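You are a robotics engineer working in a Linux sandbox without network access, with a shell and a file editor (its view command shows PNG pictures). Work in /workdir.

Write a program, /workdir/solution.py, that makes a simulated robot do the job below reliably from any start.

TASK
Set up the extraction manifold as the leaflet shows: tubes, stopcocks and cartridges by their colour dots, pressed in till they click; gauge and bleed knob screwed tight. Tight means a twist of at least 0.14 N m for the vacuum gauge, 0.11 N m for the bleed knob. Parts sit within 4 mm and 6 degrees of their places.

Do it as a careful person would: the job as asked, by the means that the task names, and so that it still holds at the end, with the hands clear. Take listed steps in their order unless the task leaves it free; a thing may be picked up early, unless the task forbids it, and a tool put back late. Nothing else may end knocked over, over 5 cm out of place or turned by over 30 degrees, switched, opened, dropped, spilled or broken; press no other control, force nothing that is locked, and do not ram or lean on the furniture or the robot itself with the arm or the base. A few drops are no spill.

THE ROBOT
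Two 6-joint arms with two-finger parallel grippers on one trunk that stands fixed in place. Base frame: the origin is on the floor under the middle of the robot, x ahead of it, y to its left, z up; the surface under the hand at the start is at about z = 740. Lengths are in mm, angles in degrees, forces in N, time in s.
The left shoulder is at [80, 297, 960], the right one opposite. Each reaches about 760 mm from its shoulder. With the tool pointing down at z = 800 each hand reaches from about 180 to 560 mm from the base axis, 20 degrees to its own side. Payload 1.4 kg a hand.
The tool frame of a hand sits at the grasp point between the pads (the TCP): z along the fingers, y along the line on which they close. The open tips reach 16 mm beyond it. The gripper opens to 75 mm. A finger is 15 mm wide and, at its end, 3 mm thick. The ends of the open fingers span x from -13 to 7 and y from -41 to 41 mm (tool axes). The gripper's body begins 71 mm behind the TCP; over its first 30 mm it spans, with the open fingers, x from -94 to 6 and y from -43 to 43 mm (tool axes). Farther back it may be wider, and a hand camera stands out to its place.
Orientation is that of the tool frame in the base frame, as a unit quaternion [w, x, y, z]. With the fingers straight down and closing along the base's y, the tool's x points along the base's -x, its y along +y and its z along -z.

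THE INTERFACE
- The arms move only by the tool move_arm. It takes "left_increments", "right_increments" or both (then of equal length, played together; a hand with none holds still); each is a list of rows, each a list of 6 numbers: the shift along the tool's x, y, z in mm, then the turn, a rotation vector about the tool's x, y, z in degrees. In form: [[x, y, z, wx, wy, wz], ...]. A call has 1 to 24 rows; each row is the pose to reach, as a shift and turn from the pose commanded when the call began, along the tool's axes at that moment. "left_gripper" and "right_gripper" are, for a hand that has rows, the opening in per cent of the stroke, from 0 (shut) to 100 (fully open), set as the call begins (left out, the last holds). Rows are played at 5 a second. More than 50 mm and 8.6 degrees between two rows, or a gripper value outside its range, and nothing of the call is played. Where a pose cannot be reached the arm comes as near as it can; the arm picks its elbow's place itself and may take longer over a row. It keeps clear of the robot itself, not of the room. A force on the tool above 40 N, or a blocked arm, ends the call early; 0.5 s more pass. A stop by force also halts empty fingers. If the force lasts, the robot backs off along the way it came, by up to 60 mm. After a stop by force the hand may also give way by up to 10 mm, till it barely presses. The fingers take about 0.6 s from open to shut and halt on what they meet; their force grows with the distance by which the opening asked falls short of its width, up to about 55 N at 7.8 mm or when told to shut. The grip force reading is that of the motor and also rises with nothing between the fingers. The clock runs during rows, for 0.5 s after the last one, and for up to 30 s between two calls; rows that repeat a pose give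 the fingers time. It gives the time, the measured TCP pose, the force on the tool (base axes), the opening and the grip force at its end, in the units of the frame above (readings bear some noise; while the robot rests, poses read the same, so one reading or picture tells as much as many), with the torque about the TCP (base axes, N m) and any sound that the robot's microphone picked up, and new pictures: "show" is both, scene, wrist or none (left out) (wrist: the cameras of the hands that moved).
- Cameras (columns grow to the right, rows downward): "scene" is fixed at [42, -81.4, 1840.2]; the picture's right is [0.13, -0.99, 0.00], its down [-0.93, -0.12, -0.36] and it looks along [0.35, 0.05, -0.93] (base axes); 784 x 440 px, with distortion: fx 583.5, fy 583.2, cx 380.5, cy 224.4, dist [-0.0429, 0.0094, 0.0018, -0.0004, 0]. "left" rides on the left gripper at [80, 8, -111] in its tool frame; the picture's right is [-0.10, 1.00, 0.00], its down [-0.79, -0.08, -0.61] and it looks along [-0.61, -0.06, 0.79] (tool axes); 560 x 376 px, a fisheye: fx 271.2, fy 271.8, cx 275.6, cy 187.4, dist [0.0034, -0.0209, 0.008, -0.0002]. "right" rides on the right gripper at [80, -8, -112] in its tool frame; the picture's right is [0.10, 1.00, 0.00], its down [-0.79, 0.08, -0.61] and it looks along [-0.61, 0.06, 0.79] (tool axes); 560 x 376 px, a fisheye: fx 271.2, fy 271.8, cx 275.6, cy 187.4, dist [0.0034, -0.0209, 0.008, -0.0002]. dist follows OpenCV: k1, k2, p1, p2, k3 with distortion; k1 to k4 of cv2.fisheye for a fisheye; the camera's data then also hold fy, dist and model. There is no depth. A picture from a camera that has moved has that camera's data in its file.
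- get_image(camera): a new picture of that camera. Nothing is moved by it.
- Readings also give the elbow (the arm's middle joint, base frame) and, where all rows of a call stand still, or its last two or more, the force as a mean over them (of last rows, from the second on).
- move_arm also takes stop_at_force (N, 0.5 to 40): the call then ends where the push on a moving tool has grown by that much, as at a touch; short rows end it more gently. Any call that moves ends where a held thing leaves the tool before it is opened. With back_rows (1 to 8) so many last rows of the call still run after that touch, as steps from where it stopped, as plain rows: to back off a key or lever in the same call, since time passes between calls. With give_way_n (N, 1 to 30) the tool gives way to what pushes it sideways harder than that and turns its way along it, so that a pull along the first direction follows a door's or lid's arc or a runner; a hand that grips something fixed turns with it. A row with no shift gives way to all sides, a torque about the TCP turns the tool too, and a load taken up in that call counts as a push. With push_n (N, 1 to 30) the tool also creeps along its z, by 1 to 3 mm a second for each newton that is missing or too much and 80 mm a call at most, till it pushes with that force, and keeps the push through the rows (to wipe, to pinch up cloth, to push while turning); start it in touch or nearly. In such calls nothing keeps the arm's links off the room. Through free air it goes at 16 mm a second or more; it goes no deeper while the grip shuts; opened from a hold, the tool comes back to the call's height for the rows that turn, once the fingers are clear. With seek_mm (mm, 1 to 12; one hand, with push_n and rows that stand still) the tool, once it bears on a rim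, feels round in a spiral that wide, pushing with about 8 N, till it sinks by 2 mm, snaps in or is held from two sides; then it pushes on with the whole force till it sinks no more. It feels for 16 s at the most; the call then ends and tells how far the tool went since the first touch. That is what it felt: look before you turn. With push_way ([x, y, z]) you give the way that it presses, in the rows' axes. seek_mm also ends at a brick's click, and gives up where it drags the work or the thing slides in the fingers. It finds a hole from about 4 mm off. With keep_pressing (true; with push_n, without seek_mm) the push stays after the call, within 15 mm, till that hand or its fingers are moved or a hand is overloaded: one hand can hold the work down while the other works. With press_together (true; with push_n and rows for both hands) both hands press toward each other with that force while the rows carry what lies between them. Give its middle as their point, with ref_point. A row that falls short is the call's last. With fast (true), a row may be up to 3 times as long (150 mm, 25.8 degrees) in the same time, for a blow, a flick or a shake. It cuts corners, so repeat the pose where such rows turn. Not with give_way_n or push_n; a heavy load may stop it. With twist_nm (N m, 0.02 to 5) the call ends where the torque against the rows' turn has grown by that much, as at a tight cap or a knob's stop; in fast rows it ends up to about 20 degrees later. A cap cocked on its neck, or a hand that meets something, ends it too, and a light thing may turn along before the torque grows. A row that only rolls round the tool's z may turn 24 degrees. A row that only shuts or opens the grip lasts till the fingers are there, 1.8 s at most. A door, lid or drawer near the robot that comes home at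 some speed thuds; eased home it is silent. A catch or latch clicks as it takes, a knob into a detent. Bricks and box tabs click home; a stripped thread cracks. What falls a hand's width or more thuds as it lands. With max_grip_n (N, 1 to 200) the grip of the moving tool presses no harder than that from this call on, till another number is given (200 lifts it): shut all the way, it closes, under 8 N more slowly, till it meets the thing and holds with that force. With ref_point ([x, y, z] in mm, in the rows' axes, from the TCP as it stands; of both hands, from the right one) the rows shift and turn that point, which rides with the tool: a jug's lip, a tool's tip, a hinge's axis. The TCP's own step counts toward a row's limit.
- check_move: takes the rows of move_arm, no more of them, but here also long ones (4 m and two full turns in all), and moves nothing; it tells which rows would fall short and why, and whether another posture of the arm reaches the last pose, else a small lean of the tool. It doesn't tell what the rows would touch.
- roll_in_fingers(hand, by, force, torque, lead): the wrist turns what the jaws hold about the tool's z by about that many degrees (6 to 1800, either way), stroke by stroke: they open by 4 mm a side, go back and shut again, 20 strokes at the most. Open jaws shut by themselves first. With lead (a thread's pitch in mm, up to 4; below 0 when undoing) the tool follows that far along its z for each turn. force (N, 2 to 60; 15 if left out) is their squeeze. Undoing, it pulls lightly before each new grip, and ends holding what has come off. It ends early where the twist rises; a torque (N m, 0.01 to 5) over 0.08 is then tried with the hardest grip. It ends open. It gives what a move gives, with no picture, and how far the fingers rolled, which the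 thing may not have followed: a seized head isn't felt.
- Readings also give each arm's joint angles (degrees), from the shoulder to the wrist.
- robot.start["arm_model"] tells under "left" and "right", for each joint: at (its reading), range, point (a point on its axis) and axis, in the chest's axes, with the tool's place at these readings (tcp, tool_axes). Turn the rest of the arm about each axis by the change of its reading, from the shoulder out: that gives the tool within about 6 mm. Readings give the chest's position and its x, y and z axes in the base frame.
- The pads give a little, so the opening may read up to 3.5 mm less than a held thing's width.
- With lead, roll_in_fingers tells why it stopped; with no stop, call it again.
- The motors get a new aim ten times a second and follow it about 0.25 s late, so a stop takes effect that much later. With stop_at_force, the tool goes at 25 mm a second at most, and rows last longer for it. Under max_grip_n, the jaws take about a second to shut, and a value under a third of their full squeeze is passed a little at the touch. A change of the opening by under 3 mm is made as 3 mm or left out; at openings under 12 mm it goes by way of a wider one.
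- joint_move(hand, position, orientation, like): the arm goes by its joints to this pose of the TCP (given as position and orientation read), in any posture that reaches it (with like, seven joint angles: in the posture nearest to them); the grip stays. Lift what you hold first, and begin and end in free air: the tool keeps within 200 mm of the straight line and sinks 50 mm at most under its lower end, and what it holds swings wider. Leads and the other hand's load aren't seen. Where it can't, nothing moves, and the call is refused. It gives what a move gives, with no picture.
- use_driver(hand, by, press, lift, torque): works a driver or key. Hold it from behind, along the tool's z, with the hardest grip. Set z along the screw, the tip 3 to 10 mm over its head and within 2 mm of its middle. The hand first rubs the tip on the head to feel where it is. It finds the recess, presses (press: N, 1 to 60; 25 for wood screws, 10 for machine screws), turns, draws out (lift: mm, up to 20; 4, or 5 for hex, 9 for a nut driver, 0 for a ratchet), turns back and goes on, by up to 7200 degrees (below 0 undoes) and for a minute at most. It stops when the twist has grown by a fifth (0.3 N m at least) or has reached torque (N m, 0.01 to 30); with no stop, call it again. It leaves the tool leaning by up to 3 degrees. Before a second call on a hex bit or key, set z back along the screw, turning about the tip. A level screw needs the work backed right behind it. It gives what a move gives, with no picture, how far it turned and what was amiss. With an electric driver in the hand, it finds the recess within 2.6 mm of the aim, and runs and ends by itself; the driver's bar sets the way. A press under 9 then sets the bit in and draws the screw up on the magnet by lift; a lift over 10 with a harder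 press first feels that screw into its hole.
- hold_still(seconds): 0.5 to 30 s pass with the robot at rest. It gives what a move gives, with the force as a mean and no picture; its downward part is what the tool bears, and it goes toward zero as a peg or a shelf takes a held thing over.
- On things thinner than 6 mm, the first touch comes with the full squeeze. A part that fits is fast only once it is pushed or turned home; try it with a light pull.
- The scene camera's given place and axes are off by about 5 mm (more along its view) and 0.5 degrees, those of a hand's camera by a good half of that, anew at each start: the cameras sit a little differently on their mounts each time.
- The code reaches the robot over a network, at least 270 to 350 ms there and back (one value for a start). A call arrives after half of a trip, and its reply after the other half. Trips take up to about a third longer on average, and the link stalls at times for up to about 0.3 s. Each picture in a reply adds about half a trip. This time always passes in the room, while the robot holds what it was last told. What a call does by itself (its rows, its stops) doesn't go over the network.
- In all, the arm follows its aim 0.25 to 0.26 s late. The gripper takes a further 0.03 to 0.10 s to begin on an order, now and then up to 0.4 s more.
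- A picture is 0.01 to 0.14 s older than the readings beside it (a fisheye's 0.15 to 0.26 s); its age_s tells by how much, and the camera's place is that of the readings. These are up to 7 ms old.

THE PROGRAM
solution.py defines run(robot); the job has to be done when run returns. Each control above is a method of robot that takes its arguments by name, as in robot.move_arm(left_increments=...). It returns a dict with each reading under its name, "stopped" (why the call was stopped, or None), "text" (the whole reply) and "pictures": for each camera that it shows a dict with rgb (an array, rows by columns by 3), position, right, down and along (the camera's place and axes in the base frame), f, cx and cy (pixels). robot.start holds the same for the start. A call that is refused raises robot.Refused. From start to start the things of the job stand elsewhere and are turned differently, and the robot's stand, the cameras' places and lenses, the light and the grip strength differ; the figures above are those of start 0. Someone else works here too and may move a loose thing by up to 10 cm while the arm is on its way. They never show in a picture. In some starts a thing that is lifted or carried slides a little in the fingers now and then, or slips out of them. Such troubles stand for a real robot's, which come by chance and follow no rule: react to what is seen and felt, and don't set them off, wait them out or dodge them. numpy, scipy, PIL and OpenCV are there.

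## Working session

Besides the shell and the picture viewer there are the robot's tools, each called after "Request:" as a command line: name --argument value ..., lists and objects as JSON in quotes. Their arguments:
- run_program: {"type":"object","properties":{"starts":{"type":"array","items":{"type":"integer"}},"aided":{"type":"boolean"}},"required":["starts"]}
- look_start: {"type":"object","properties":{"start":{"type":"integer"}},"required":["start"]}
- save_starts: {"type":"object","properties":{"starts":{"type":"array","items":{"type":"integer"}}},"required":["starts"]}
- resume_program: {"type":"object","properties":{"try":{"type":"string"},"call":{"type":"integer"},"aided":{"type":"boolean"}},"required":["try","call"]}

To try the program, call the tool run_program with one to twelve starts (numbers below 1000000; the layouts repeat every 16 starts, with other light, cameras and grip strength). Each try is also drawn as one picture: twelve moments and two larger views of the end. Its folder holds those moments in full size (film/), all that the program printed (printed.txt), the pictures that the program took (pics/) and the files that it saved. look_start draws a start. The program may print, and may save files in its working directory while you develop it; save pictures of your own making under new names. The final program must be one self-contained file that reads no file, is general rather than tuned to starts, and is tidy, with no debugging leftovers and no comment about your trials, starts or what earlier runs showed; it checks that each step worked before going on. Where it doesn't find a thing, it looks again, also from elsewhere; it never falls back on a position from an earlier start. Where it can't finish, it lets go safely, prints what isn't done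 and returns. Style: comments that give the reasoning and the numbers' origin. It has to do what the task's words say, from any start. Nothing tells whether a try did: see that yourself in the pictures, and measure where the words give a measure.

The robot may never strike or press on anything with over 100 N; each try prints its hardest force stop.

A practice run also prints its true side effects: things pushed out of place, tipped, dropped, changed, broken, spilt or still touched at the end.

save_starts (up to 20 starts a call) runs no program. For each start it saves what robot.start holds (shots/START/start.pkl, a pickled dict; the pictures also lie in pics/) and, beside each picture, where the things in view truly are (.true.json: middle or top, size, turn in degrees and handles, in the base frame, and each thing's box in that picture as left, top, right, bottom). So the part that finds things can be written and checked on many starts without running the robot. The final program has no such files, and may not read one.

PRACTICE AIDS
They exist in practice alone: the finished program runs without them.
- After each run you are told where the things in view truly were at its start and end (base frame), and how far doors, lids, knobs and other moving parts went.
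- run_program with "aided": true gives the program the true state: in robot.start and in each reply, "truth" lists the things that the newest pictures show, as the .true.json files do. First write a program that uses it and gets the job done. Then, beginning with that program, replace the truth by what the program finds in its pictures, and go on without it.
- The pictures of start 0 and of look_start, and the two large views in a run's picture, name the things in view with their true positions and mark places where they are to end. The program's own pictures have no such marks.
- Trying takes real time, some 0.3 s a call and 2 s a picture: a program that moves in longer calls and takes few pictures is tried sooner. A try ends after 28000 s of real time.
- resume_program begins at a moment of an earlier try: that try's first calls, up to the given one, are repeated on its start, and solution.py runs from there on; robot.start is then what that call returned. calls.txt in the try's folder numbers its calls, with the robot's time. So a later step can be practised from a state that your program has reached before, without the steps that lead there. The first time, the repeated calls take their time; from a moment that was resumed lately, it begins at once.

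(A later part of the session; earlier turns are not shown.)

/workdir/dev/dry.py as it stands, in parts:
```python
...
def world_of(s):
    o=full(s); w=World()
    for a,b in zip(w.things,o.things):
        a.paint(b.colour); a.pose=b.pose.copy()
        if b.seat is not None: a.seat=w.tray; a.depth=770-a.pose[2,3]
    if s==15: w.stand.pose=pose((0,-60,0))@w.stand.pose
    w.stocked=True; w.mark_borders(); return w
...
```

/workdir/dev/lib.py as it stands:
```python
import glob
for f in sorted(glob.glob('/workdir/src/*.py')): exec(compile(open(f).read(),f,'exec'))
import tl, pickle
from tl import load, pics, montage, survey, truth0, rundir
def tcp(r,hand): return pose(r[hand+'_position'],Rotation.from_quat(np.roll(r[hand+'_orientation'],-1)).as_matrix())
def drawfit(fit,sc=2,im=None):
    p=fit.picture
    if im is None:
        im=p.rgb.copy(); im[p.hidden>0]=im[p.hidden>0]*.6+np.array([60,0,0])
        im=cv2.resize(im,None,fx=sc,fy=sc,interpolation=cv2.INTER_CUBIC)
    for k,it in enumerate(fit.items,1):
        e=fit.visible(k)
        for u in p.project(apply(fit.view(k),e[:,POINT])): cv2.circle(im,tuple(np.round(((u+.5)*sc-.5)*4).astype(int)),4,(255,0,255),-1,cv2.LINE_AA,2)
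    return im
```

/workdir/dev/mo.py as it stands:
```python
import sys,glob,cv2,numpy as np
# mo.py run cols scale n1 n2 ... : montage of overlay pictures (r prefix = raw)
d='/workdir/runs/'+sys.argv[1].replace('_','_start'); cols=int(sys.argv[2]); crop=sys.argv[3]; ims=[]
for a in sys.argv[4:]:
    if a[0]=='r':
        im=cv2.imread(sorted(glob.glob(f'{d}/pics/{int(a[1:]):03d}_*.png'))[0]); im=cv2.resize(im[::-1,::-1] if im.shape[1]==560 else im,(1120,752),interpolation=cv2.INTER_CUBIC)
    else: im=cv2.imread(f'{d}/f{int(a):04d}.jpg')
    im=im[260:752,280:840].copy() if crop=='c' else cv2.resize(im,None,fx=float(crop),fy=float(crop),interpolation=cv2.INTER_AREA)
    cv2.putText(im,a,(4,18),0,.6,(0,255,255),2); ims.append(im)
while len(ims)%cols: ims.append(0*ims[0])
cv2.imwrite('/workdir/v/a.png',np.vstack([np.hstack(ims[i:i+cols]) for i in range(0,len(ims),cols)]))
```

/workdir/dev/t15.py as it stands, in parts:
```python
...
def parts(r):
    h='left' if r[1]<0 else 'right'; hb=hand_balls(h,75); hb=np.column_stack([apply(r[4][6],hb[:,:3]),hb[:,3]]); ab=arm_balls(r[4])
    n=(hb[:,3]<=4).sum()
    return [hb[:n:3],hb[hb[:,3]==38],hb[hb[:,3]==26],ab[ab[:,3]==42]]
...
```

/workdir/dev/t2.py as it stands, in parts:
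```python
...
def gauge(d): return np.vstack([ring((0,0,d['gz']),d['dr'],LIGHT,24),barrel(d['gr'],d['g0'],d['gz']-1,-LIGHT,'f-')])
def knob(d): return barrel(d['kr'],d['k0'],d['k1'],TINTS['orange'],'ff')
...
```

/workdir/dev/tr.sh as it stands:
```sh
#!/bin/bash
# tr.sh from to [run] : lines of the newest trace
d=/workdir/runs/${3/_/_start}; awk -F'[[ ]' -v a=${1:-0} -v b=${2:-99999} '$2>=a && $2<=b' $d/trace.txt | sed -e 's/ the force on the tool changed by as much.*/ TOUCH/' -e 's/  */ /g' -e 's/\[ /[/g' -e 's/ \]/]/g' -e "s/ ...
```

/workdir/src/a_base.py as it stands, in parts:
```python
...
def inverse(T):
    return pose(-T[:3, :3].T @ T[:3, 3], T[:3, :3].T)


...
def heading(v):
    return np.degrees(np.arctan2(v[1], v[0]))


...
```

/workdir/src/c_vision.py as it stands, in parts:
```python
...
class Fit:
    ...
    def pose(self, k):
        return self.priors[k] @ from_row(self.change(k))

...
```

```bash
cd /workdir/dev; cat t10.py | head -30; cat > t50.py <<'E'
from dry import *
for n in range(16):
    w=world_of(n); I=inverse(w.tank.pose)
    print(n,'tank',w.tank.pose[:2,3],round(heading(w.tank.pose[:,0])),'leaf',w.leaflet.pose[:2,3],'gauge',w.gauge.pose[:2,3],round(w.gauge.pose[2,2]),'knob',w.knob.pose[:2,3],round(w.knob.pose[2,2]),'lid',w.lid.pose[:2,3],round(heading(w.lid.pose[:,0])),'rack',w.rack.pose[:2,3],'cart',[c.pose[:2,3] for c in w.parts['cartridge'] if c.seat is None])
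E
OMP_NUM_THREADS=1 python t50.py; cat ../runs/024_start5/printed.txt | head -30
```

```text
from t6 import *
def full(s):
    w=layout(s); L=pickle.load(open(f'full{s}.pkl','rb'))
    for t in w.things:
        if L[t.name] is not None: t.pose=L[t.name]
    if s==15: w.leaflet.pose=w.tank.pose@pose((-30,180,0)); w.stand.pose=w.tank.pose@pose((130,-190,0)); w.knob.pose=pose((220,-236,740)); w.gauge.pose=pose((230,-100,740))
    if s==6: w.gauge.pose=spun(2,180,(227,-392,740))@RESTS['gauge'][1]
    if s in(8,12): w.knob.pose=w.knob.pose@RESTS['knob'][2]
    if s==7: w.parts['cartridge'][0].pose=pose((400,380,740))@RESTS['cartridge'][0]
    return w
def desc(way,a,b):
    if way is None: return '--'
    c,h,g1,g2=way; T1=a.at@g1.frame; T2=b.at@g2.frame
    return f'{h[0]}{c:.0f}{list(g1.key)}az{heading(-T1[:,0]+T1[:,2]*0):.0f}/{heading(-T2[:,0]):.0f} r{a.room(h,g1):.1f}/{b.room(h,g2):.1f}'.replace(' ','',len(g1.key)-1)
if __name__=='__main__':
  for s in map(int,sys.argv[1:]):
    w=full(s); T=w.tank.pose; t0=time.time(); out=[]
    def go(t,at,l1,l2,s1=5,s2=2.5):
        a=Site(w,t,t.pose,l1,s1); b=Site(w,t,at,l2,s2); way=transfer(a,b,enough=3)
        if way: out.append(t.name[:3]+':'+way[1][0]+str(way[2].key[0 if t.kind not in('rack','lid') else 1]))
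        else:
            f=lambda S:''.join(h[0] for h in HANDS if any(S.best(h,k) for k in S.reachable(h)))
            out.append(t.name[:3]+':X('+f(a)+'>'+f(b)+')')
        t.seat=None; t.pose=at
    for t in (w.gauge,w.knob): go(t,T@pose((*VALVE_HOLES[t.kind],BLOCK_TOP-9)),30,25,8)
    go(w.rack,T@pose((0,0,7)),30,125); out.append('|')
    by=lambda k:sorted(w.parts[k],key=lambda t:-PORTS[t.colour])
    for t in by('tube'): go(t,w.rack.pose@pose((PORTS[t.colour],0,4)),35,60,4,2)
    out.append('|'); go(w.lid,T@pose((0,0,102)),30,35); out.append('|')
    for t in by('stopcock'): go(t,w.lid.pose@pose((PORTS[t.colour],0,34)),25,25)
0 tank [471. -85.] -85 leaf [585.  30.] gauge [251.  34.] 1 knob [295. -60.] 1 lid [ 598. -369.] -98 rack [ 443. -416.] cart [array([539., 336.])]
1 tank [406. -88.] -86 leaf [585. -93.] gauge [ 369. -471.] 1 knob [ 348. -393.] 1 lid [ 564. -378.] -172 rack [ 404. -276.] cart [array([372., 366.])]
2 tank [ 470. -112.] -97 leaf [643. -46.] gauge [ 531. -276.] 1 knob [ 200. -373.] 1 lid [ 640. -442.] 157 rack [ 392. -434.] cart [array([598., 378.])]
3 tank [ 531. -111.] -90 leaf [ 715. -142.] gauge [ 646. -100.] 1 knob [ 339. -180.] 1 lid [ 599. -384.] -95 rack [ 409. -432.] cart [array([479., 382.])]
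4 tank [508.   7.] -91 leaf [693.  55.] gauge [ 305. -287.] 1 knob [ 555. -157.] 1 lid [ 579. -323.] 62 rack [ 405. -302.] cart [array([636., 411.])]
5 tank [408. -94.] -96 leaf [ 610. -116.] gauge [558. -68.] 1 knob [ 541. -300.] 1 lid [ 500. -504.] -112 rack [ 279. -475.] cart [array([500.,  12.])]
6 tank [ 485. -174.] -92 leaf [ 675. -112.] gauge [ 256. -392.] 0 knob [ 263. -235.] 1 lid [ 640. -530.] -144 rack [ 433. -443.] cart [array([583., 368.])]
7 tank [ 415. -119.] -92 leaf [ 583. -132.] gauge [ 355. -340.] 1 knob [ 231. -141.] 1 lid [ 463. -386.] -85 rack [ 265. -474.] cart [array([359., 380.])]
8 tank [ 539. -176.] -94 leaf [629. -91.] gauge [ 310. -156.] 1 knob [ 390. -343.] -1 lid [ 561. -587.] 163 rack [ 543. -366.] cart [array([497., 318.])]
9 tank [ 519. -106.] -83 leaf [716. -65.] gauge [ 640. -186.] 1 knob [ 475. -257.] 1 lid [ 651. -383.] -93 rack [ 408. -457.] cart [array([337., 345.])]
10 tank [542. -28.] -92 leaf [726. -10.] gauge [369.  95.] 1 knob [356. -76.] 1 lid [ 595. -300.] -109 rack [ 459. -393.] cart [array([668., 175.])]
11 tank [559. -22.] -85 leaf [762.  -4.] gauge [337. -96.] 1 knob [387.  73.] 1 lid [ 704. -312.] 100 rack [ 574. -339.] cart [array([644., 408.])]
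12 tank [ 480. -116.] -88 leaf [ 684. -110.] gauge [ 271. -453.] 1 knob [ 284. -391.] -1 lid [ 606. -191.] 98 rack [ 441. -376.] cart [array([536., 379.])]
13 tank [460.  72.] -84 leaf [609. 174.] gauge [ 242. -121.] 1 knob [ 334. -273.] 1 lid [ 566. -225.] -110 rack [ 407. -270.] cart [array([392., 528.])]
14 tank [511. -85.] -83 leaf [698. -60.] gauge [296.  10.] 1 knob [ 643. -161.] 1 lid [ 687. -449.] 46 rack [ 469. -501.] cart [array([364., 300.])]
15 tank [ 392. -179.] -92 leaf [ 573. -155.] gauge [ 230. -100.] 1 knob [ 220. -236.] 1 lid [ 517. -518.] 87 rack [ 344. -433.] cart [array([433., 337.])]
Not done: the gauge (no hand can bring the gauge to its place).
calls 832 real 4088s cpu 146s troubles 8
```

View /workdir/runs/024_start5/film.png

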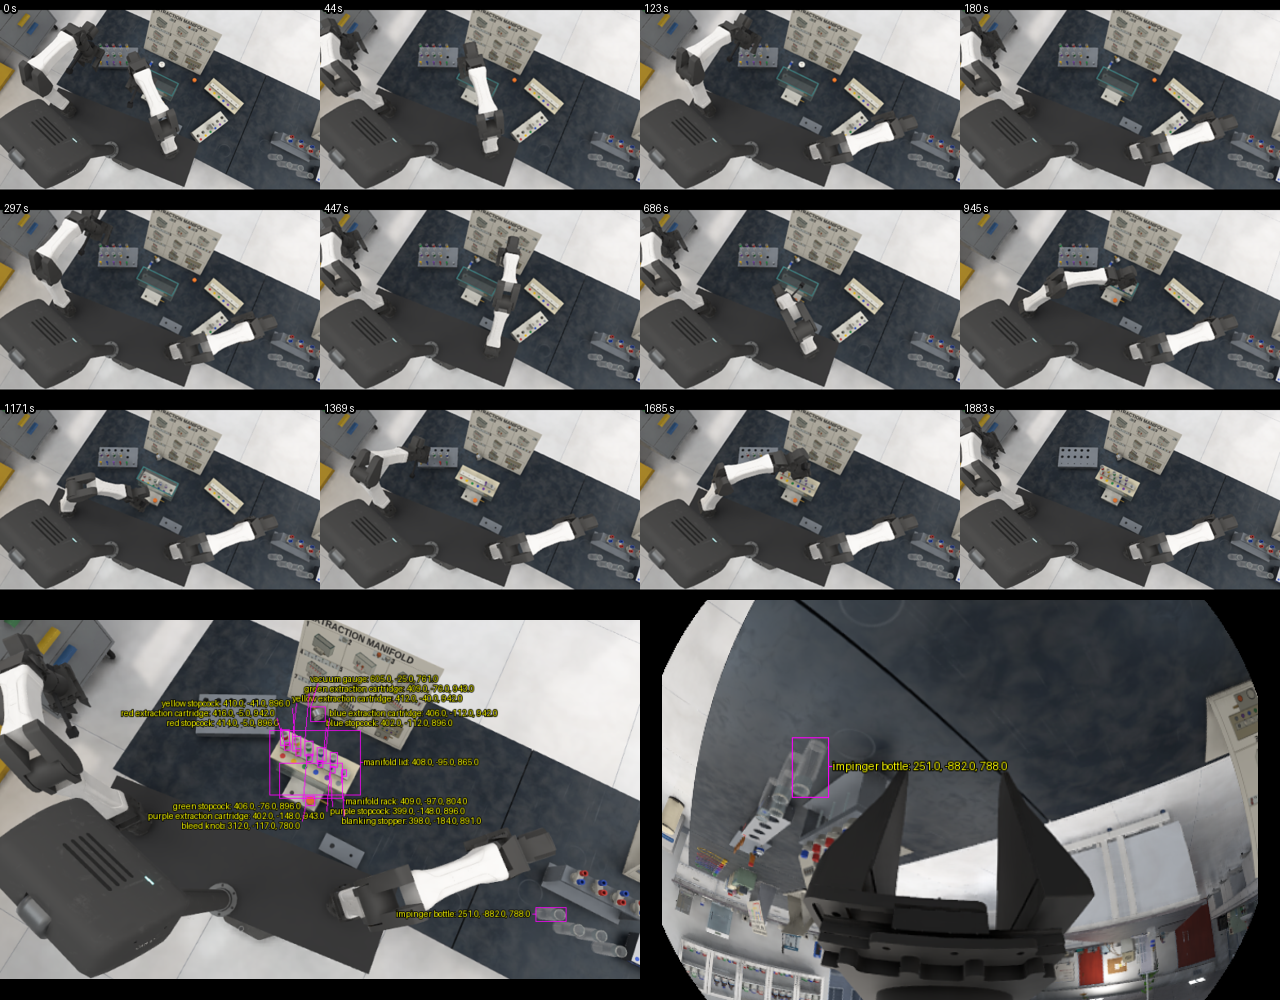

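```bash
cd /workdir/dev; W=190 ./tr.sh 50 82 024_5 | grep -vE '^\[[0-9]+ [0-9]+s\] [lr] [0-9]+ d' ; ls ../runs/024_start5/f00[5-9]*.jpg | xargs -n1 basename | tr '\n' ' '; python mo.py 024_5 3 0.42 52 58 61 64 70 75
```

```text
[52 270s] look r d [-0.2 -0.9 1.1 -0. -0.1 0.2] sp [1.2 1.5 0.8] tray:482/79 leaflet:39/100
[52 270s] scan gauge 52 50/90@546,-62^1.0 12/49@560,-60^-0.0 7/44@576,-50^0.0
[52 270s] found gauge in 52 54 0.9 [546.4 -61.6 740.] [-0. -0. 1.] -0.0
[52 270s] look r d [0.1 -0. 0. -0. -0. 0.] sp [1.2 1.5 0.8] tray:484/79 leaflet:39/100 gauge:53/88
[52 271s] scan knob 4 32/97@546,-289^0.0 26/96@545,-293^0.5 30/87@533,-293^1.0
[52 271s] >> inspect knob [546.3 -289.1] missed 0
[54 277s] look r d [-0.2 1.3 -0.9 -0.2 -0. -0.2] sp [1.3 1.6 0.6] lid:97/88 tray:17/100 leaflet:65/92
[54 277s] scan knob 54 33/100@533,-292^1.0 14/61@543,-291^0.0 13/59@540,-287^0.5
[54 277s] found knob in 54 33 1.0 [532.3 -292.1 740.] [0. 0. 1.] -0.0
[54 277s] look r d [0.1 0.1 -0.2 -0. -0. -0.] sp [1.3 1.6 0.6] lid:97/88 tray:19/100 leaflet:65/92 knob:33/100
[54 278s] scan blue cartridge 14 44/89@518,14^0.0 5/46@553,1^0.0 1/38@557,16^0.0
[54 278s] >> inspect blue cartridge [518.3 14.2] missed 0
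[58 294s] look l d [-0.3 2.9 0. 0.1 -0.1 -0.2] sp [1.1 1.3 0.5] tank:160/100 tray:127/94 lid:166/85 leaflet:37/95
[58 294s] scan blue cartridge 58 50/96@518,12^0.0 3/41@552,8^0.0
[58 294s] found blue cartridge in 58 51 0.96 [481.9 17.2 747.3] [1. -0.1 0.] -6.5
[58 294s] look l d [-0.1 0.2 0.1 0. -0. -0.] sp [1.1 1.3 0.5] tank:158/99 tray:127/94 lid:166/85 leaflet:37/95 blue_cartridge:51/96
[58 294s] CHECKPOINT fit_valve gauge
[58 295s] >> seize gauge@bench[546.5 -61.9 740.] left lean35 tilt0 h30
[61 303s] look l d [2. 0.8 1.1 -0.1 0.1 -0.3] sp [1.6 1.7 1.6] leaflet:29/74
[61 303s] >> relocate gauge
[61 303s] >> inspect gauge [546.4 -61.8] missed 0
[67 325s] look r d [-0.4 -1.3 1.4 -0.1 -0. 0.1] sp [1.2 1.4 0.6] tray:481/80 tank:43/96 leaflet:36/90
[67 325s] scan gauge 67 25/48@593,-3^0.0 23/48@590,19^-0.0 21/46@584,-3^-1.0
[70 334s] look r d [-0.3 2.8 -0.1 -0.3 0.1 0.] sp [1.3 1.2 1.4] tray:315/75 leaflet:28/74
[70 335s] scan gauge 70 8/42@586,1^-1.0 4/42@597,-10^0.0 2/42@548,20^0.0
[75 354s] look l d [-1.4 0.9 1.3 -0.1 0.3 0.3] sp [0.7 1.4 0.7] tray:189/81 tank:48/100 leaflet:46/77
[75 354s] scan gauge 75 16/53@594,-8^-0.0 10/47@606,-19^-0.0 9/44@620,-19^0.0
[75 355s] TROUBLE no hand can look there
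f0052.jpg f0054.jpg f0058.jpg f0061.jpg f0067.jpg f0070.jpg f0075.jpg [ WARN:0@0.033] global loadsave.cpp:275 findDecoder imread_('/workdir/runs/024_start5/f0064.jpg'): can't open/read file: check file path/integrity
Traceback (most recent call last):
  File "/workdir/dev/mo.py", line 8, in <module>
    im=im[260:752,280:840].copy() if crop=='c' else cv2.resize(im,None,fx=float(crop),fy=float(crop),interpolation=cv2.INTER_AREA)
                                                    ~~~~~~~~~~^^^^^^^^^^^^^^^^^^^^^^^^^^^^^^^^^^^^^^^^^^^^^^^^^^^^^^^^^^^^^^^^^^^^
cv2.error: OpenCV(4.12.0) /io/opencv/modules/imgproc/src/resize.cpp:4208: error: (-215:Assertion failed) !ssize.empty() in function 'resize'
```

```bash
cd /workdir/dev; python mo.py 024_5 3 0.45 52 58 61 67 70 75
```

```text
(no output)
```

View /workdir/v/a.png

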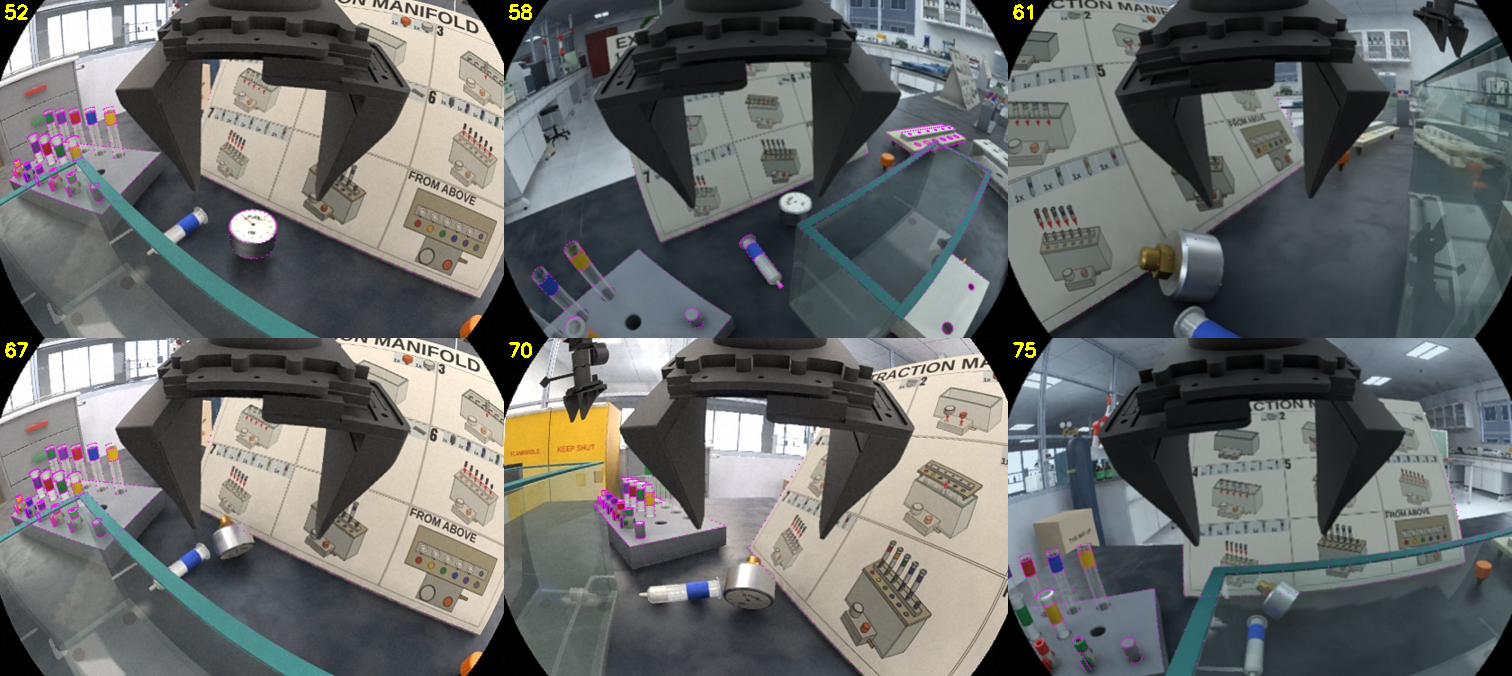

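```bash
cd /workdir/dev; W=170 ./tr.sh 82 112 024_3 | grep -vE 'look|^\[(9[3-9]|10[0-9]) [0-9]+s\] [lr] '; python mo.py 024_3 2 0.5 71 112; cp ../v/a.png ../v/b.png; python mo.py 024_46 2 0.5 54 125; python -c "
import cv2,numpy as np
cv2.imwrite('/workdir/v/a.png',np.vstack([cv2.imread('/workdir/v/b.png'),cv2.imread('/workdir/v/a.png')]))"
```

```text
[82 430s] scan gauge 82 24/61@635,-87^1.0 18/57@681,-69^0.0 11/50@707,49^0.0
[82 430s] found gauge in 77 50 0.76 [634.5 -85.8 740.] [-0. 0. 1.] 0.0
[82 431s] TROUBLE the gauge was not seen where it had been
[82 431s] >> seize gauge@bench[634.8 -86.9 739.7] right lean45 tilt0 h30
[83 439s] r 14 d [178.5 54.4 -1.3] err [0.7 -1.3 0.2] 0.5 at [689. -81.5 929.8] F [-4. -0.8 0.2] T [3 -5 1] gap 75.1 
[84 442s] r 8 d [-51.3 -7.9 -126.] err [2.4 0.1 1.3] 1.1 at [636.3 -89.4 806.3] F [3.1 0.8 0.6] T [-1 6 0] gap 51.0 {open: 51.0}
[86 447s] r 3 d [2.7 -0.5 -11.2] err [4.6 0.7 5.3] 1.1 at [638.6 -88.7 795.6] F [-0.6 -1.4 1.9] T [3 -9 2] gap 51.0 
[88 451s] r 6 d [3.6 0.6 -0.7] err [8.5 1.1 22.9] 2.3 at [642.5 -88.4 795.1] F [-1.5 0.3 0.2] T [2 -3 1] gap 51.0 {stop_at_force: 6} stopped in row 3 (right hand): TOUCH
[89 455s] r 7 d [-8.7 -1.6 -23.7] err [-0.2 -0.5 -0.8] 0.4 at [633.7 -90. 771.8] F [1.6 0.2 1.] T [1 -1 -1] gap 51.0 {stop_at_force: 11}
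[90 459s] r 1 d [-2.2 -0.4 0.1] err [-2.4 -0.9 -0.7] 0.4 at [631.4 -90.3 771.9] F [-1.5 -0.4 -0.1] T [1 -2 1] gap 40.5 {max_grip_n: 200, open: 0.0}
[91 462s] r 4 d [-1.7 -0.3 26.3] err [-1.7 -0.3 -3.8] 0.6 at [629.7 -90.6 798.2] F [4. 1.8 -0.7] T [-1 3 0] gap 40.5 
[91 462s] >> put gauge@tank[-32. -93.3 27.5]
[92 468s] TROUBLE the gauge slipped out
[92 468s] >> inspect tray [520.2 173.7] missed 2
[97 486s] scan tray 97 489/89@520,174^1.0
[97 486s] found tray in 97 528 0.89 [520.2 173.9 740.] [0. -0. 1.] -106.7
[97 486s] >> relocate gauge
[97 486s] >> inspect gauge [634.2 -158.1] missed 0
[101 501s] scan gauge 101 26/62@590,-130^0.0 10/48@735,-217^0.0 8/45@727,-217^0.0
[106 522s] scan gauge 106 13/47@561,-299^1.0 8/43@552,-281^-0.0 6/49@556,-306^-0.0
[110 542s] r 23 d [268.1 247.9 -41.] err [-0.4 0.8 0.7] 0.5 at [545.7 -315.1 938.7] F [-2.9 1.1 -0.6] T [1 1 2] gap 75.1 {open: 75.0}
[111 544s] r 6 d [14.4 45.3 -9.5] err [0.3 -2. 0.6] 0.5 at [560.5 -270.2 930.1] F [-2.3 0.5 0.9] T [-1 -1 4] gap 75.1 {open: 75.0}
[112 546s] scan gauge 112 45/81@588,-132^0.0 28/67@591,-126^-0.0 22/57@602,-132^-0.0
[112 547s] found gauge in 112 52 0.81 [580.1 -111.5 761.] [0.4 -0.9 0.] -61.7
[112 552s] TROUBLE no hand can bring the gauge to its place
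[112 552s] CHECKPOINT fit_valve knob
[112 552s] >> seize knob@bench[328.8 -168. 740.] right lean25 tilt0 h22
```

View /workdir/v/a.png

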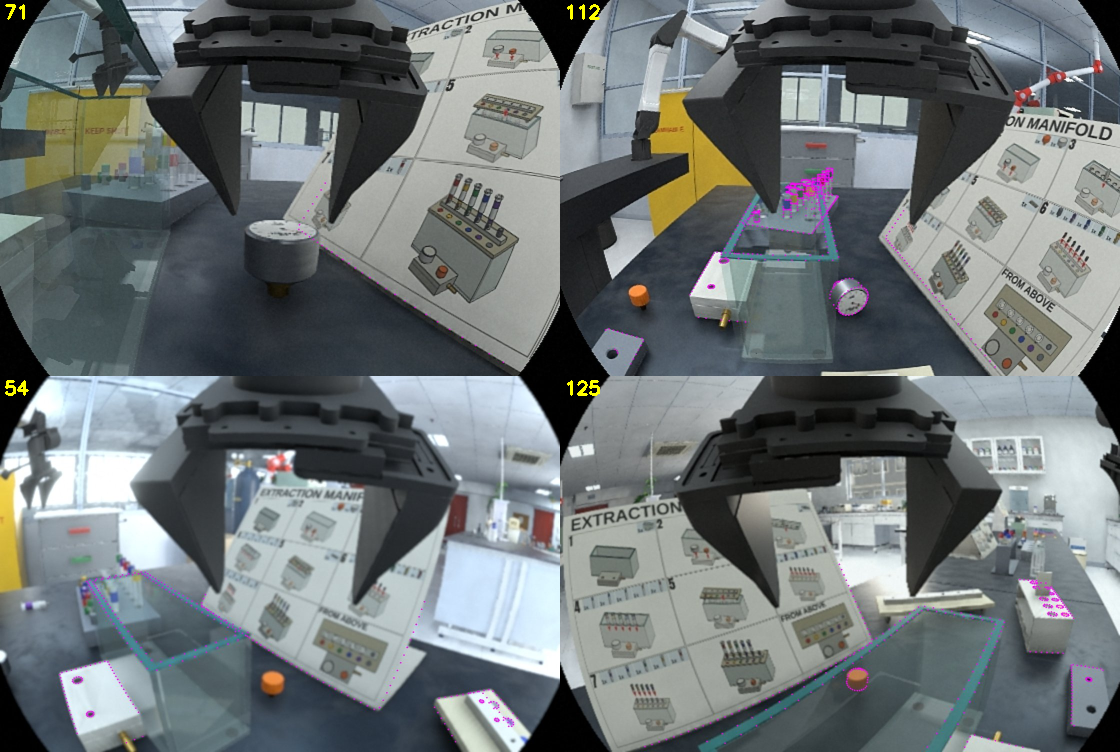

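```bash
cd /workdir/dev; W=200 ./tr.sh 50 56 024_46 | grep -vE '\] [lr] [0-9]+ d'; W=200 ./tr.sh 116 125 024_46 | grep -vE '\] [lr] [0-9]+ d'; cat t43.py hv.py
```

```text
[50 285s] look l d [-0. 1.9 0. 0.2 0.4 0.2] sp [1.2 1.1 0.7] tray:208/88 tank:58/87 stand:44/100 leaflet:25/78
[50 286s] scan gauge 50 43/83@274,10^1.0 9/46@292,-16^0.0
[50 286s] found gauge in 50 49 0.83 [273.9 10.6 740.] [0. 0. 1.] -0.0
[50 286s] look l d [-0.1 0.2 0. 0. 0. 0.] sp [1.1 1.1 0.7] tray:208/88 tank:58/87 stand:44/100 leaflet:24/75 gauge:49/80
[50 287s] scan knob 6 9/64@638,-130^0.5 7/48@636,-148^-0.0 5/46@641,-134^0.0
[50 288s] scan knob 10 34/100@640,-154^0.0 27/86@637,-157^0.5 26/81@624,-153^1.0
[50 288s] >> inspect knob [640.5 -153.8] missed 0
[54 304s] look r d [-1.2 0.5 -0.6 0.4 0.2 -0.2] sp [1.2 1.1 1.1] tank:180/92 lid:57/88 leaflet:42/70
[54 305s] scan knob 54 33/100@635,-140^0.0 29/86@624,-153^1.0 25/83@636,-143^0.0
[56 309s] look r d [-0.1 -0. -0.2 0. -0. -0.] sp [1.2 1.1 1.1] tank:182/93 lid:51/96 leaflet:41/65
[56 309s] scan knob 56 30/91@634,-140^0.0 27/82@625,-151^1.0 21/83@631,-140^0.5
[56 309s] found knob in 54 33 1.0 [644.4 -129.5 753.] [-0.7 -0.7 0.] -134.8
[56 310s] look r d [0. 0. -0. 0. 0. -0.] sp [1.2 1.1 1.1] tank:182/93 lid:57/88 leaflet:42/70 knob:33/100
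[56 310s] look r d [-0.1 -0. -0.1 0. -0. 0.] sp [1.2 1.1 1.] tank:182/93 lid:51/96 leaflet:42/67 knob:32/97
[56 310s] scan purple cartridge 22 50/95@301,303^0.0 40/85@301,296^0.0 15/55@264,306^0.0
[56 310s] >> inspect purple cartridge [300.7 302.9] missed 0
[119 611s] look r d [-0.1 -1.5 -2. 0. -0.2 0.1] sp [1.2 1.8 1.3] leaflet:46/81
[119 611s] >> relocate knob
[119 611s] >> inspect knob [634.7 -140.7] missed 0
[125 631s] look l d [-0.5 4.1 -0.4 0.3 0. 0.2] sp [0.9 1.3 0.9] rack:105/88 tank:106/100 stand:40/100 leaflet:44/83
[125 631s] scan knob 125 32/94@634,-163^0.0 22/86@637,-160^0.5 25/79@624,-152^1.0
[125 631s] found knob in 125 33 0.94 [643.9 -174.9 753.] [-0.6 0.8 0.] 131.1
[125 632s] look l d [-0. 0.1 0. 0.1 -0. 0.] sp [0.9 1.2 0.9] rack:106/88 tank:105/99 stand:41/100 leaflet:46/87 knob:32/91
[125 632s] TROUBLE the knob was not seen where it had been
[125 636s] TROUBLE no hand can bring the knob to its place
[125 636s] CHECKPOINT fit_valve knob
[125 641s] TROUBLE no hand can bring the knob to its place
[125 641s] CHECKPOINT fit_valve knob
[125 645s] TROUBLE no hand can bring the knob to its place
[125 645s] CHECKPOINT fit_into_tank rack
[125 645s] >> seize rack@bench[466.9 -494. 740.7] right lean25 tilt0 h97
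from hv import *
import time
class B:
    def spread(s,h,j=None): return s.v.r['spread']
def prep(run,n):
    job,v=scene(run,n); job.belief=B(); job.belief.v=v; v.joints=None; return job,v
def show(ss): return ' '.join(f'{s.merit:.0f}/{s.share*100:.0f}@{s.middle[0]:.0f},{s.middle[1]:.0f},{s.middle[2]:.0f}^{s.pose[2,2]:.2f}h{heading(s.pose[:,2]):.0f}' for s in ss[:3])
if __name__=='__main__':
  for run,n,kind,c,r in [('023_start3',473,'lid',(528,-109),250),('023_start3',475,'lid',(528,-109),250),('023_start3',460,'lid',(470,-370),250),('023_start8',257,'rack',(537,-363),250),('023_start11',50,'rack',(573,-342),170),('023_start5',84,'gauge',(487,-18),140),('023_start5',89,'gauge',(487,-18),140),('023_start6',52,'gauge',(251,-368),50),('023_start6',56,'gauge',(251,-368),50),('023_start2',66,'gauge',(533,-275),140),
     ('023_start12',167,'knob',(277,2),140),('023_start12',177,'knob',(277,2),140),('023_start12',128,'knob',(281,-391),140),('023_start2',140,'knob',(205,-373),140),('023_start2',148,'knob',(205,-373),140)]:
    job,v=prep(run,n); t=getattr(job.world,kind); t.astray=True; t.pose=pose((*c,900)); t0=time.time()
    ss=job.scan(v,t,[(m-r,m+r) for m in c]); print(run[9:],n,kind,show(ss),f'{time.time()-t0:.1f}s')
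# hv.py [-o] run:n ... : zoomed crops of the held thing (raw | overlay)
from lib import *
import sys
np.set_printoptions(precision=1,suppress=True,linewidth=200)
@functools.cache
def looks(run):
    out={}
    with open(rundir(run+'*')+'/looks.pkl','rb') as f:
        while True:
            try: r=pickle.load(f); out[r['n']]=r
            except EOFError: break
    for i,name,kw,o in load(run+'*'):
        if i in out: out[i]['data']=o['pictures'][out[i]['hand']]
    return out
class FakeView(View):
    def __init__(s,r,w):
        s.data=dict(r['data']); s.data['rgb']=cv2.imdecode(np.frombuffer(s.data['rgb'],np.uint8),1); s.gap=r['gap']; s.r=r
        s.arm=SimpleNamespace(mount=r['mount'],grasp=r['grasp'],hold=r['hold'],hand=r['hand']); s.hold=r['hold']
        s.load=r['load'] and Thing(*r['load'].split()[::-1])
    def tool(s): return s.r['tool']
def scene(run,n):
    r=looks(run)[n]; w=World(); by={}
    for k in w.parts:
        for t,c in zip(w.parts[k],COLOURS): t.paint(c)
    by={t.name:t for t in w.things}
    for name,(T,seat,depth) in r['things'].items(): by[name].pose=T; by[name].seat=seat and by[seat]; by[name].depth=depth
    w.stocked=True; job=Job.__new__(Job); job.world=w
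    return job,FakeView(r,w)
def crop(v,fits=(),at=None,sc=4,box=(36,50),things=()):
    p=v.picture(); im=cv2.resize(p.rgb,None,fx=sc,fy=sc,interpolation=cv2.INTER_CUBIC)
    im=(255*(im/255.)**.8).astype(np.uint8)
    dot=lambda u,c: cv2.circle(im,tuple(np.round(((u+.5)*sc-.5)*4).astype(int)),4,c,-1,cv2.LINE_AA,2)
    for fit in fits:
        for k,it in enumerate(fit.items,1):
            for u in p.project(apply(fit.view(k),fit.visible(k)[:,POINT])): dot(u,(0,255,0))
    for T,pts,c in things:
        for u in p.project(apply(inverse(v.camera())@T,pts)): dot(u,c)
    c=(p.project(apply(inverse(v.arm.mount),at))*sc).astype(int)
    im=np.pad(im,((400,400),(400,400),(0,0))); c+=400
    return np.ascontiguousarray(im[c[1]-box[1]*sc:c[1]+box[1]*sc,c[0]-box[0]*sc:c[0]+box[0]*sc][::-1,::-1])
def args():
    for a in sys.argv[1:]:
        run,ns=a.split(':')
        for n in ns.split(','): yield run.replace('_','_start'),int(n)
if __name__=='__main__':
    A=[];B=[];L=[]
    for run,n in args():
        job,v=scene(run,n); at=apply(v.hold,(0,0,v.load.edges[:,2].max()*.4)); f=job.match_load(v,v.picture())
        if f: print(n,f.change(1),f.last['count'],round(f.last['share'],2))
        box=(30,66) if v.load.kind=='cartridge' else (30,36)
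        A.append(crop(v,(),at,box=box)); B.append(crop(v,[f] if f else [],at,box=box)); L.append(n)
    montage(A+B,len(A),'a',labels=L+L)
```

```bash
cd /workdir; cat src/c_vision.py
```

```text
# ---------------------------------------------------------------- pictures

# The middle and half width of each hue, and its least saturation; the bench is a dull blue.
HUES = {'red': (0, 12, 0.3), 'orange': (22, 11, 0.45), 'yellow': (47, 13, 0.33), 'green': (137, 24, 0.25),
        'teal': (182, 17, 0.2), 'blue': (228, 11, 0.45), 'purple': (269, 20, 0.25)}


class Picture:
    """A hand's picture with its fisheye lens; `place` is the camera's pose as the robot gives it."""

    def __init__(self, data):
        self.rgb = np.asarray(data['rgb'])
        self.size = np.array(self.rgb.shape[1::-1])
        self.focal = np.array([data['f'], data['fy']])
        self.centre = np.array([data['cx'], data['cy']])
        self.dist = list(data['dist'])
        axes = np.column_stack([data['right'], data['down'], data['along']])
        self.place = pose(data['position'], Rotation.from_matrix(axes).as_matrix())
        image = self.rgb.astype(np.float32)
        self.sharp = cv2.GaussianBlur(image, (0, 0), 0.7)
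        soft = cv2.GaussianBlur(image, (0, 0), 1.5)
        self.slopes = np.dstack(np.gradient(soft, axis=(1, 0))).reshape(-1, 6)
        self.hsv = cv2.cvtColor(self.sharp / 255, cv2.COLOR_RGB2HSV).reshape(-1, 3)
        self.hidden = np.zeros(self.rgb.shape[:2], np.uint8)

    def bend(self, flat):
        """The lens law of cv2.fisheye, on angles from the axis."""
        k, r2 = self.dist, (flat ** 2).sum(-1, keepdims=True)
        return flat * (1 + r2 * (k[0] + r2 * (k[1] + r2 * (k[2] + r2 * k[3]))))

    def project(self, points):
        """Pixels of points given in the camera's frame."""
        side, depth = points[..., :2], points[..., 2:]
        off = np.linalg.norm(side, axis=-1, keepdims=True) + 1e-9
        return self.bend(side / off * np.minimum(np.arctan2(off, depth), 1.4)) * self.focal + self.centre

    def rays(self, pixels):
        bent = (np.asarray(pixels, float) - self.centre) / self.focal
        flat = bent.copy()
        for _ in range(8):
            flat += bent - self.bend(flat)
        off = np.linalg.norm(flat, axis=-1, keepdims=True) + 1e-9
        return np.concatenate([flat / off * np.sin(off), np.cos(off)], -1)

    def cells(self, pixels):
        whole = np.clip(np.rint(pixels).astype(np.int32), 0, self.size - 1)
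        return whole[..., 1] * self.size[0] + whole[..., 0]

    def shows(self, points, between=False):
        """Which of these points lie in the picture, in the lens's field and not behind the hand."""
        pixels = self.project(points)
        return (((pixels > 4) & (pixels < self.size - 5)).all(-1) & (unit(points)[..., 2] > 0.5)
                & (self.hidden.ravel()[self.cells(pixels)] <= between))

    def hide(self, points, front=False):
        """Rule out what a convex body covers; only a front part hides what is between the pads."""
        pixels = np.rint(self.project(points[unit(points)[:, 2] > 0.2])).astype(np.int32)
        if len(pixels) > 2:
            hull = cv2.convexHull(pixels)
            cv2.fillConvexPoly(self.hidden, hull, 1 + front)
            cv2.polylines(self.hidden, [hull], True, 1 + front, 1 if front else 7)

    def is_colour(self, pixels, colour):
        """Whether these pixels have the colour; 'pale' is anything well brighter than most of them."""
        hue, depth, value = self.hsv[self.cells(pixels)].T
        if colour == 'pale':
            return value > 1.3 * np.percentile(value, 35)
        middle, width, least = HUES[colour]
        return (np.abs((hue - middle + 180) % 360 - 180) < width) & (depth > least) & (value > 0.2)

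    def normals(self, view, edges):
        """Pixels of the edges, and the direction across each that points to its inner side."""
        pixels = self.project(apply(view, edges[:, POINT]))
        along = unit(self.project(apply(view, edges[:, POINT] + edges[:, ALONG] / 2)) - pixels)
        inward = self.project(apply(view, edges[:, POINT] + edges[:, INWARD] / 2)) - pixels
        across = along[:, ::-1] * [-1, 1]
        return pixels, across * np.where((across * inward).sum(1) < 0, -1, 1)[:, None]

    def agreement(self, pixels, across, edges):
        """-1 to 1: whether the picture changes at these pixels as each edge says it should."""
        weights = (across[:, :, None] * edges[:, None, TINT]).reshape(-1, 6).astype(np.float32)
        return saturated(np.einsum('...k,...k', self.slopes[self.cells(pixels)], weights), edges, 4)

    def find_edges(self, pixels, across, edges, reach):
        """The step nearest to each pixel, across its edge, and whether there is one at all."""
        steps = np.arange(-reach - 1, reach + 1.1, 0.5)
        profile = 0
        for side in (-1, 0, 1):
            at = (pixels + side * across[:, ::-1] * [-1, 1])[:, None] + across[:, None] * steps[:, None]
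            profile = profile + cv2.remap(self.sharp, at.astype(np.float32), None, cv2.INTER_CUBIC,
                                          borderMode=cv2.BORDER_REPLICATE) / 3
        profile = (profile * edges[:, None, TINT]).sum(2)
        slope = profile[:, 2:] - profile[:, :-2]
        slope = np.where(edges[:, EITHER, None], np.abs(slope), slope)
        before, here, after = slope[:, :-2], slope[:, 1:-1], slope[:, 2:]
        peaks = np.where((here >= before) & (here > after) & (here > 3), here, 0)
        best = np.arange(len(pixels)), (peaks * np.exp(-0.5 * (steps[2:-2] / reach) ** 2)).argmax(1)
        bow = np.minimum(before[best] - 2 * here[best] + after[best], -1e-6)
        offset = steps[2:-2][best[1]] + np.clip((before[best] - after[best]) / bow, -1, 1) / 4
        return pixels + across * offset[:, None], peaks[best] > 0


def saturated(change, edges, knee):
    """A change of colour as a vote, so that one strong stray edge counts no more than a right one."""
    vote = change / (np.abs(change) + knee)
    return np.where(edges[:, EITHER], np.abs(vote) - 0.2, vote)


def facing(edges, eye):
    """Which edges can be seen from a point given in their own frame."""
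    sight = unit(eye - edges[:, POINT])
    return (((sight * edges[:, SHOWN]).sum(-1) > edges[:, LEAST])
            & ((sight * edges[:, TURNED]).sum(-1) <= 0))


def screened(points, eye, screens, depth=0.8, first=3.0):
    """Whether the line of sight to each point runs through a solid, by more than the depth."""
    steps = np.r_[first, np.arange(6, 40, 4), np.arange(40, 130, 7), np.arange(130, 420, 25)]
    steps = np.minimum(steps, np.linalg.norm(eye - points, axis=1)[:, None])
    probes = points[:, None] + unit(eye - points)[:, None] * steps[..., None]
    return screens.distance(probes.reshape(-1, 3), 3).reshape(len(points), -1).min(1) < -depth


class Fit:
    """Least-squares fit of the camera's pose and of things' poses to the edges in one picture.

    The unknowns are rows (shift and turn), each with a prior spread: one for the frame that
    carries the camera, and one for each thing. Things in the camera's own hand move with it.
    """

    def __init__(self, picture, carrier, mount, spread):
        self.picture, self.mount = picture, mount
        self.priors, self.spreads = [carrier], [np.array(spread, float)]
        self.rows = np.zeros((1, 6))
        self.items = []
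        self.covariance = np.eye(6)

    def pose(self, k):
        return self.priors[k] @ from_row(self.change(k))

    def camera(self):
        return self.pose(0) @ self.mount

    def change(self, k):
        return self.rows[k] * self.spreads[k]

    def view(self, k):
        return inverse(self.mount if self.items[k - 1]['held'] else self.camera()) @ self.pose(k)

    def linearise(self, k, points):
        """Pixels of a thing's points, and how they move with each unknown (in its spreads)."""
        view = self.view(k)
        seen = apply(view, points)
        pixels = self.picture.project(seen)
        lens = np.stack([self.picture.project(seen + 0.01 * e) - pixels for e in np.eye(3)], -1) * 100

        def moves(frame, local):
            shift = lens @ frame[:3, :3]
            return np.concatenate([shift, np.radians(np.cross(local[:, None], shift))], -1)

        slopes = np.zeros((len(points), 2, len(self.rows), 6))
        slopes[:, :, k] = moves(view, points) * self.spreads[k]
        if not self.items[k - 1]['held']:
            slopes[:, :, 0] = -moves(inverse(self.mount), apply(self.mount, seen)) * self.spreads[0]
        return pixels, slopes.reshape(len(points), 2, -1)

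    def visible(self, k):
        item, view = self.items[k - 1], self.view(k)
        edges = item['edges']
        edges = edges[facing(edges, inverse(view)[:3, 3])]
        between = np.abs(apply(self.pose(k), edges[:, POINT])[:, 1]) < item['gap'] / 2 + 1.5
        edges = edges[self.picture.shows(apply(view, edges[:, POINT]), between & item['held'])]
        if item['screens'] is not None and len(edges):
            # The screens were placed round the thing's expected pose, so the test is made there.
            at = self.priors[0] @ self.priors[k] if item['held'] else self.priors[k]
            edges = edges[~screened(apply(at, edges[:, POINT]), apply(at, inverse(view)[:3, 3]), item['screens'])]
        return edges

    def solve(self, tolerance):
        for _ in range(3):
            normal, right = np.eye(self.rows.size), -self.rows.ravel()
            for k, item in enumerate(self.items, 1):
                points, found, across = item['matches']
                if len(points):
                    pixels, slopes = self.linearise(k, points)
                    slopes = np.einsum('ni,nij->nj', across, slopes)
                    item['misses'] = ((found - pixels) * across).sum(1)
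                    # Neighbouring samples of an edge share their errors, hence a whole pixel each.
                    weights = 1 / (1 + (item['misses'] / tolerance) ** 2) / max(1.0, tolerance) ** 2
                    # Glare makes a whole thing look about 0.4 px larger or smaller; that is solved for too.
                    swell, total = weights @ slopes, weights.sum() + 1 / 0.4 ** 2
                    normal = normal + slopes.T @ (slopes * weights[:, None]) - np.outer(swell, swell) / total
                    right = right + slopes.T @ (weights * item['misses']) - swell * (weights @ item['misses']) / total
            self.covariance = np.linalg.inv(normal)
            self.rows = self.rows + (self.covariance @ right).reshape(-1, 6)

    def search(self, k):
        """Try the ways in which the thing may lie off in the picture, on a grid about 3 px fine."""
        edges = self.visible(k)
        edges = edges[::len(edges) // 110 + 1]
        pixels, slopes = self.linearise(k, edges[:, POINT])
        across = self.picture.normals(self.view(k), edges)[1]
        root = np.linalg.cholesky(self.covariance)
        _, sizes, ways = np.linalg.svd(slopes.reshape(2 * len(edges), -1) @ root, full_matrices=False)
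        sizes = sizes[:5] / np.sqrt(len(edges))
        step = 2.5
        while np.prod(2 * (2.7 * sizes // step) + 1) > 25000:
            step *= 1.1
        grid = np.stack(np.meshgrid(*[np.arange(-(2.7 * s // step), 2.7 * s // step + 1) * step / (s + 1e-9)
                                      for s in sizes]), -1).reshape(-1, len(sizes))
        grid = grid[(grid ** 2).sum(1) < 11]
        changes = grid @ ways[:len(sizes)] @ root.T
        tried = pixels + (changes @ slopes.reshape(2 * len(edges), -1).T).reshape(len(grid), -1, 2)
        scores = self.picture.agreement(tried, across, edges).mean(1) - 0.006 * (grid ** 2).sum(1)
        self.rows = self.rows + changes[scores.argmax()].reshape(-1, 6)

    def add(self, edges, prior, spread, held=False, screens=None, least=0.5, gap=0.0):
        """Match one more thing. Gives its number, or None if too few of its edges are found."""
        before = self.rows, self.covariance
        item = dict(edges=edges, held=held, gap=gap, screens=screens, share=0.0, count=0, shown=0)
        self.items.append(item)
        self.priors.append(prior)
        self.spreads.append(np.array(spread, float) + 1e-3)
        self.rows = np.vstack([self.rows, np.zeros(6)])
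        self.covariance = np.eye(self.rows.size)
        self.covariance[:-6, :-6] = before[1]
        k = len(self.items)
        if len(self.visible(k)) >= 10:
            self.search(k)
            for reach in (5, 3.5, 2.5, 2):
                shown = self.visible(k)
                if len(shown) < 10:
                    item['share'] = 0.0
                    break
                pixels, across = self.picture.normals(self.view(k), shown)
                found, there = self.picture.find_edges(pixels, across, shown, reach)
                item['matches'], item['misses'] = (shown[there, POINT], found[there], across[there]), np.zeros(0)
                self.solve(reach / 4)
                item['count'] = int((np.abs(item['misses']) < 1).sum())
                item['share'], item['shown'] = item['count'] / len(shown), len(shown)
        self.last = item
        if item['share'] >= least and item['count'] >= 8:
            return k
        for kept in (self.items, self.priors, self.spreads):
            kept.pop()
        self.rows, self.covariance = before
        return None


def contrast(picture, camera, edges, axes, origins, count):
    """-1 to 1 for each origin: how well the picture bears out so many edges of a thing placed there."""
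    view, shown = inverse(camera), edges[facing(edges, (camera[:3, 3] - np.median(origins, 0)) @ axes)]
    some = shown[np.linspace(0, len(shown) - 1, min(count, len(shown))).astype(int)]
    steps = some[:, POINT] + np.array([2.5, -2.5])[:, None, None] * some[:, INWARD]
    seen = apply(view, origins)[:, None, None] + steps @ (view[:3, :3] @ axes).T
    colours = picture.sharp.reshape(-1, 3)[picture.cells(picture.project(seen.astype(np.float32)))]
    return saturated(((colours[:, 0] - colours[:, 1]) * some[:, TINT]).sum(-1), some, 15).sum(1) / max(len(some), 10)


def best_few(scored):
    chosen = []
    for score, T in sorted(scored, key=lambda pair: -pair[0])[:120]:
        if score > 0.1 and len(chosen) < 4 and all(max(np.divide(apart(T, other), (15, 25))) > 1 for other in chosen):
            chosen.append(T)
    return chosen


def candidates(picture, camera, edges, marks, rest, ground, screens, headings):
    """The likeliest few poses of a thing that rests in this way on one of the ground's points.

    Each spot of the right colour is tried as one of the thing's marks, at each of the headings.
    """
    view, eye = inverse(camera), camera[:3, 3]
    edges, scored = moved(rest, edges), []
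    for point, colour in marks:
        point = apply(rest, point)
        spots = ground[np.linalg.norm(ground - eye, axis=1) < 600] + point[2] * EZ
        spots = spots[picture.shows(apply(view, spots))]
        if len(spots):
            spots = spots[picture.is_colour(picture.project(apply(view, spots)), colour)]
        if len(spots) * len(headings) > 300000:
            spots = spots[(np.rint((spots[:, :2] - spots[0, :2]) / 4) % 2 == 0).all(1)]
        if len(spots):
            spots = spots[~screened(spots, eye, screens, -2, 0.1)]
        for axes in turn(2, headings) if len(spots) else ():
            origins = spots - axes @ point
            # A few edges weed out most spots; all of them then rank the rest.
            for count, kept in ((16, 40), (90, 3)):
                scores = contrast(picture, camera, edges, axes, origins, count)
                best = np.argsort(-scores)[:kept]
                origins, scores = origins[best], scores[best]
            scored += [(score, pose(origin, axes)) for score, origin in zip(scores, origins)]
    return [T @ rest for T in best_few(scored)]


def candidates_askew(picture, camera, edges, dots):
    """The likeliest few poses of the rack or the lid, however they lean.

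    Three evenly spaced dots fix the line on which all lie; the roll about that line is tried out.
    """
    pixels, rays, scored = np.indices(picture.size).T.reshape(-1, 2), [], []
    for _, colour in dots:
        mask = picture.is_colour(pixels, colour).reshape(picture.hidden.shape).astype(np.uint8)
        stats, middles = cv2.connectedComponentsWithStats(mask)[2:]
        areas = stats[1:, cv2.CC_STAT_AREA]
        rays.append([camera[:3, :3] @ picture.rays(middles[k + 1]) for k in np.argsort(-areas)[:5] if areas[k] > 20])
    for trio in ((0, 2, 4), (0, 1, 2), (1, 2, 3), (2, 3, 4)):
        first, _, last = (np.array(dots[k][0]) for k in trio)
        for a, b, c in itertools.product(*(rays[k] for k in trio)):
            depths = np.linalg.lstsq(np.column_stack([a, c]), 2 * b, rcond=None)[0]
            ends = depths[:, None] * [a, c]
            if depths.min() > 0.6 and angle_between(ends.sum(0), b) < 0.4 and angle_between(a, c) > 7:
                ends *= (last - first)[0] / np.linalg.norm(ends[1] - ends[0])
                along = ends[1] - ends[0]
                for axes in turn(2, heading(along)) @ turn(1, angle_between(along, EZ) - 90) @ turn(0, np.arange(-96, 97, 6)):
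                    origin = camera[:3, 3] + ends[0] - axes @ first
                    scored.append((contrast(picture, camera, edges, axes, origin[None], 200)[0], pose(origin, axes)))
    return best_few(scored)
```

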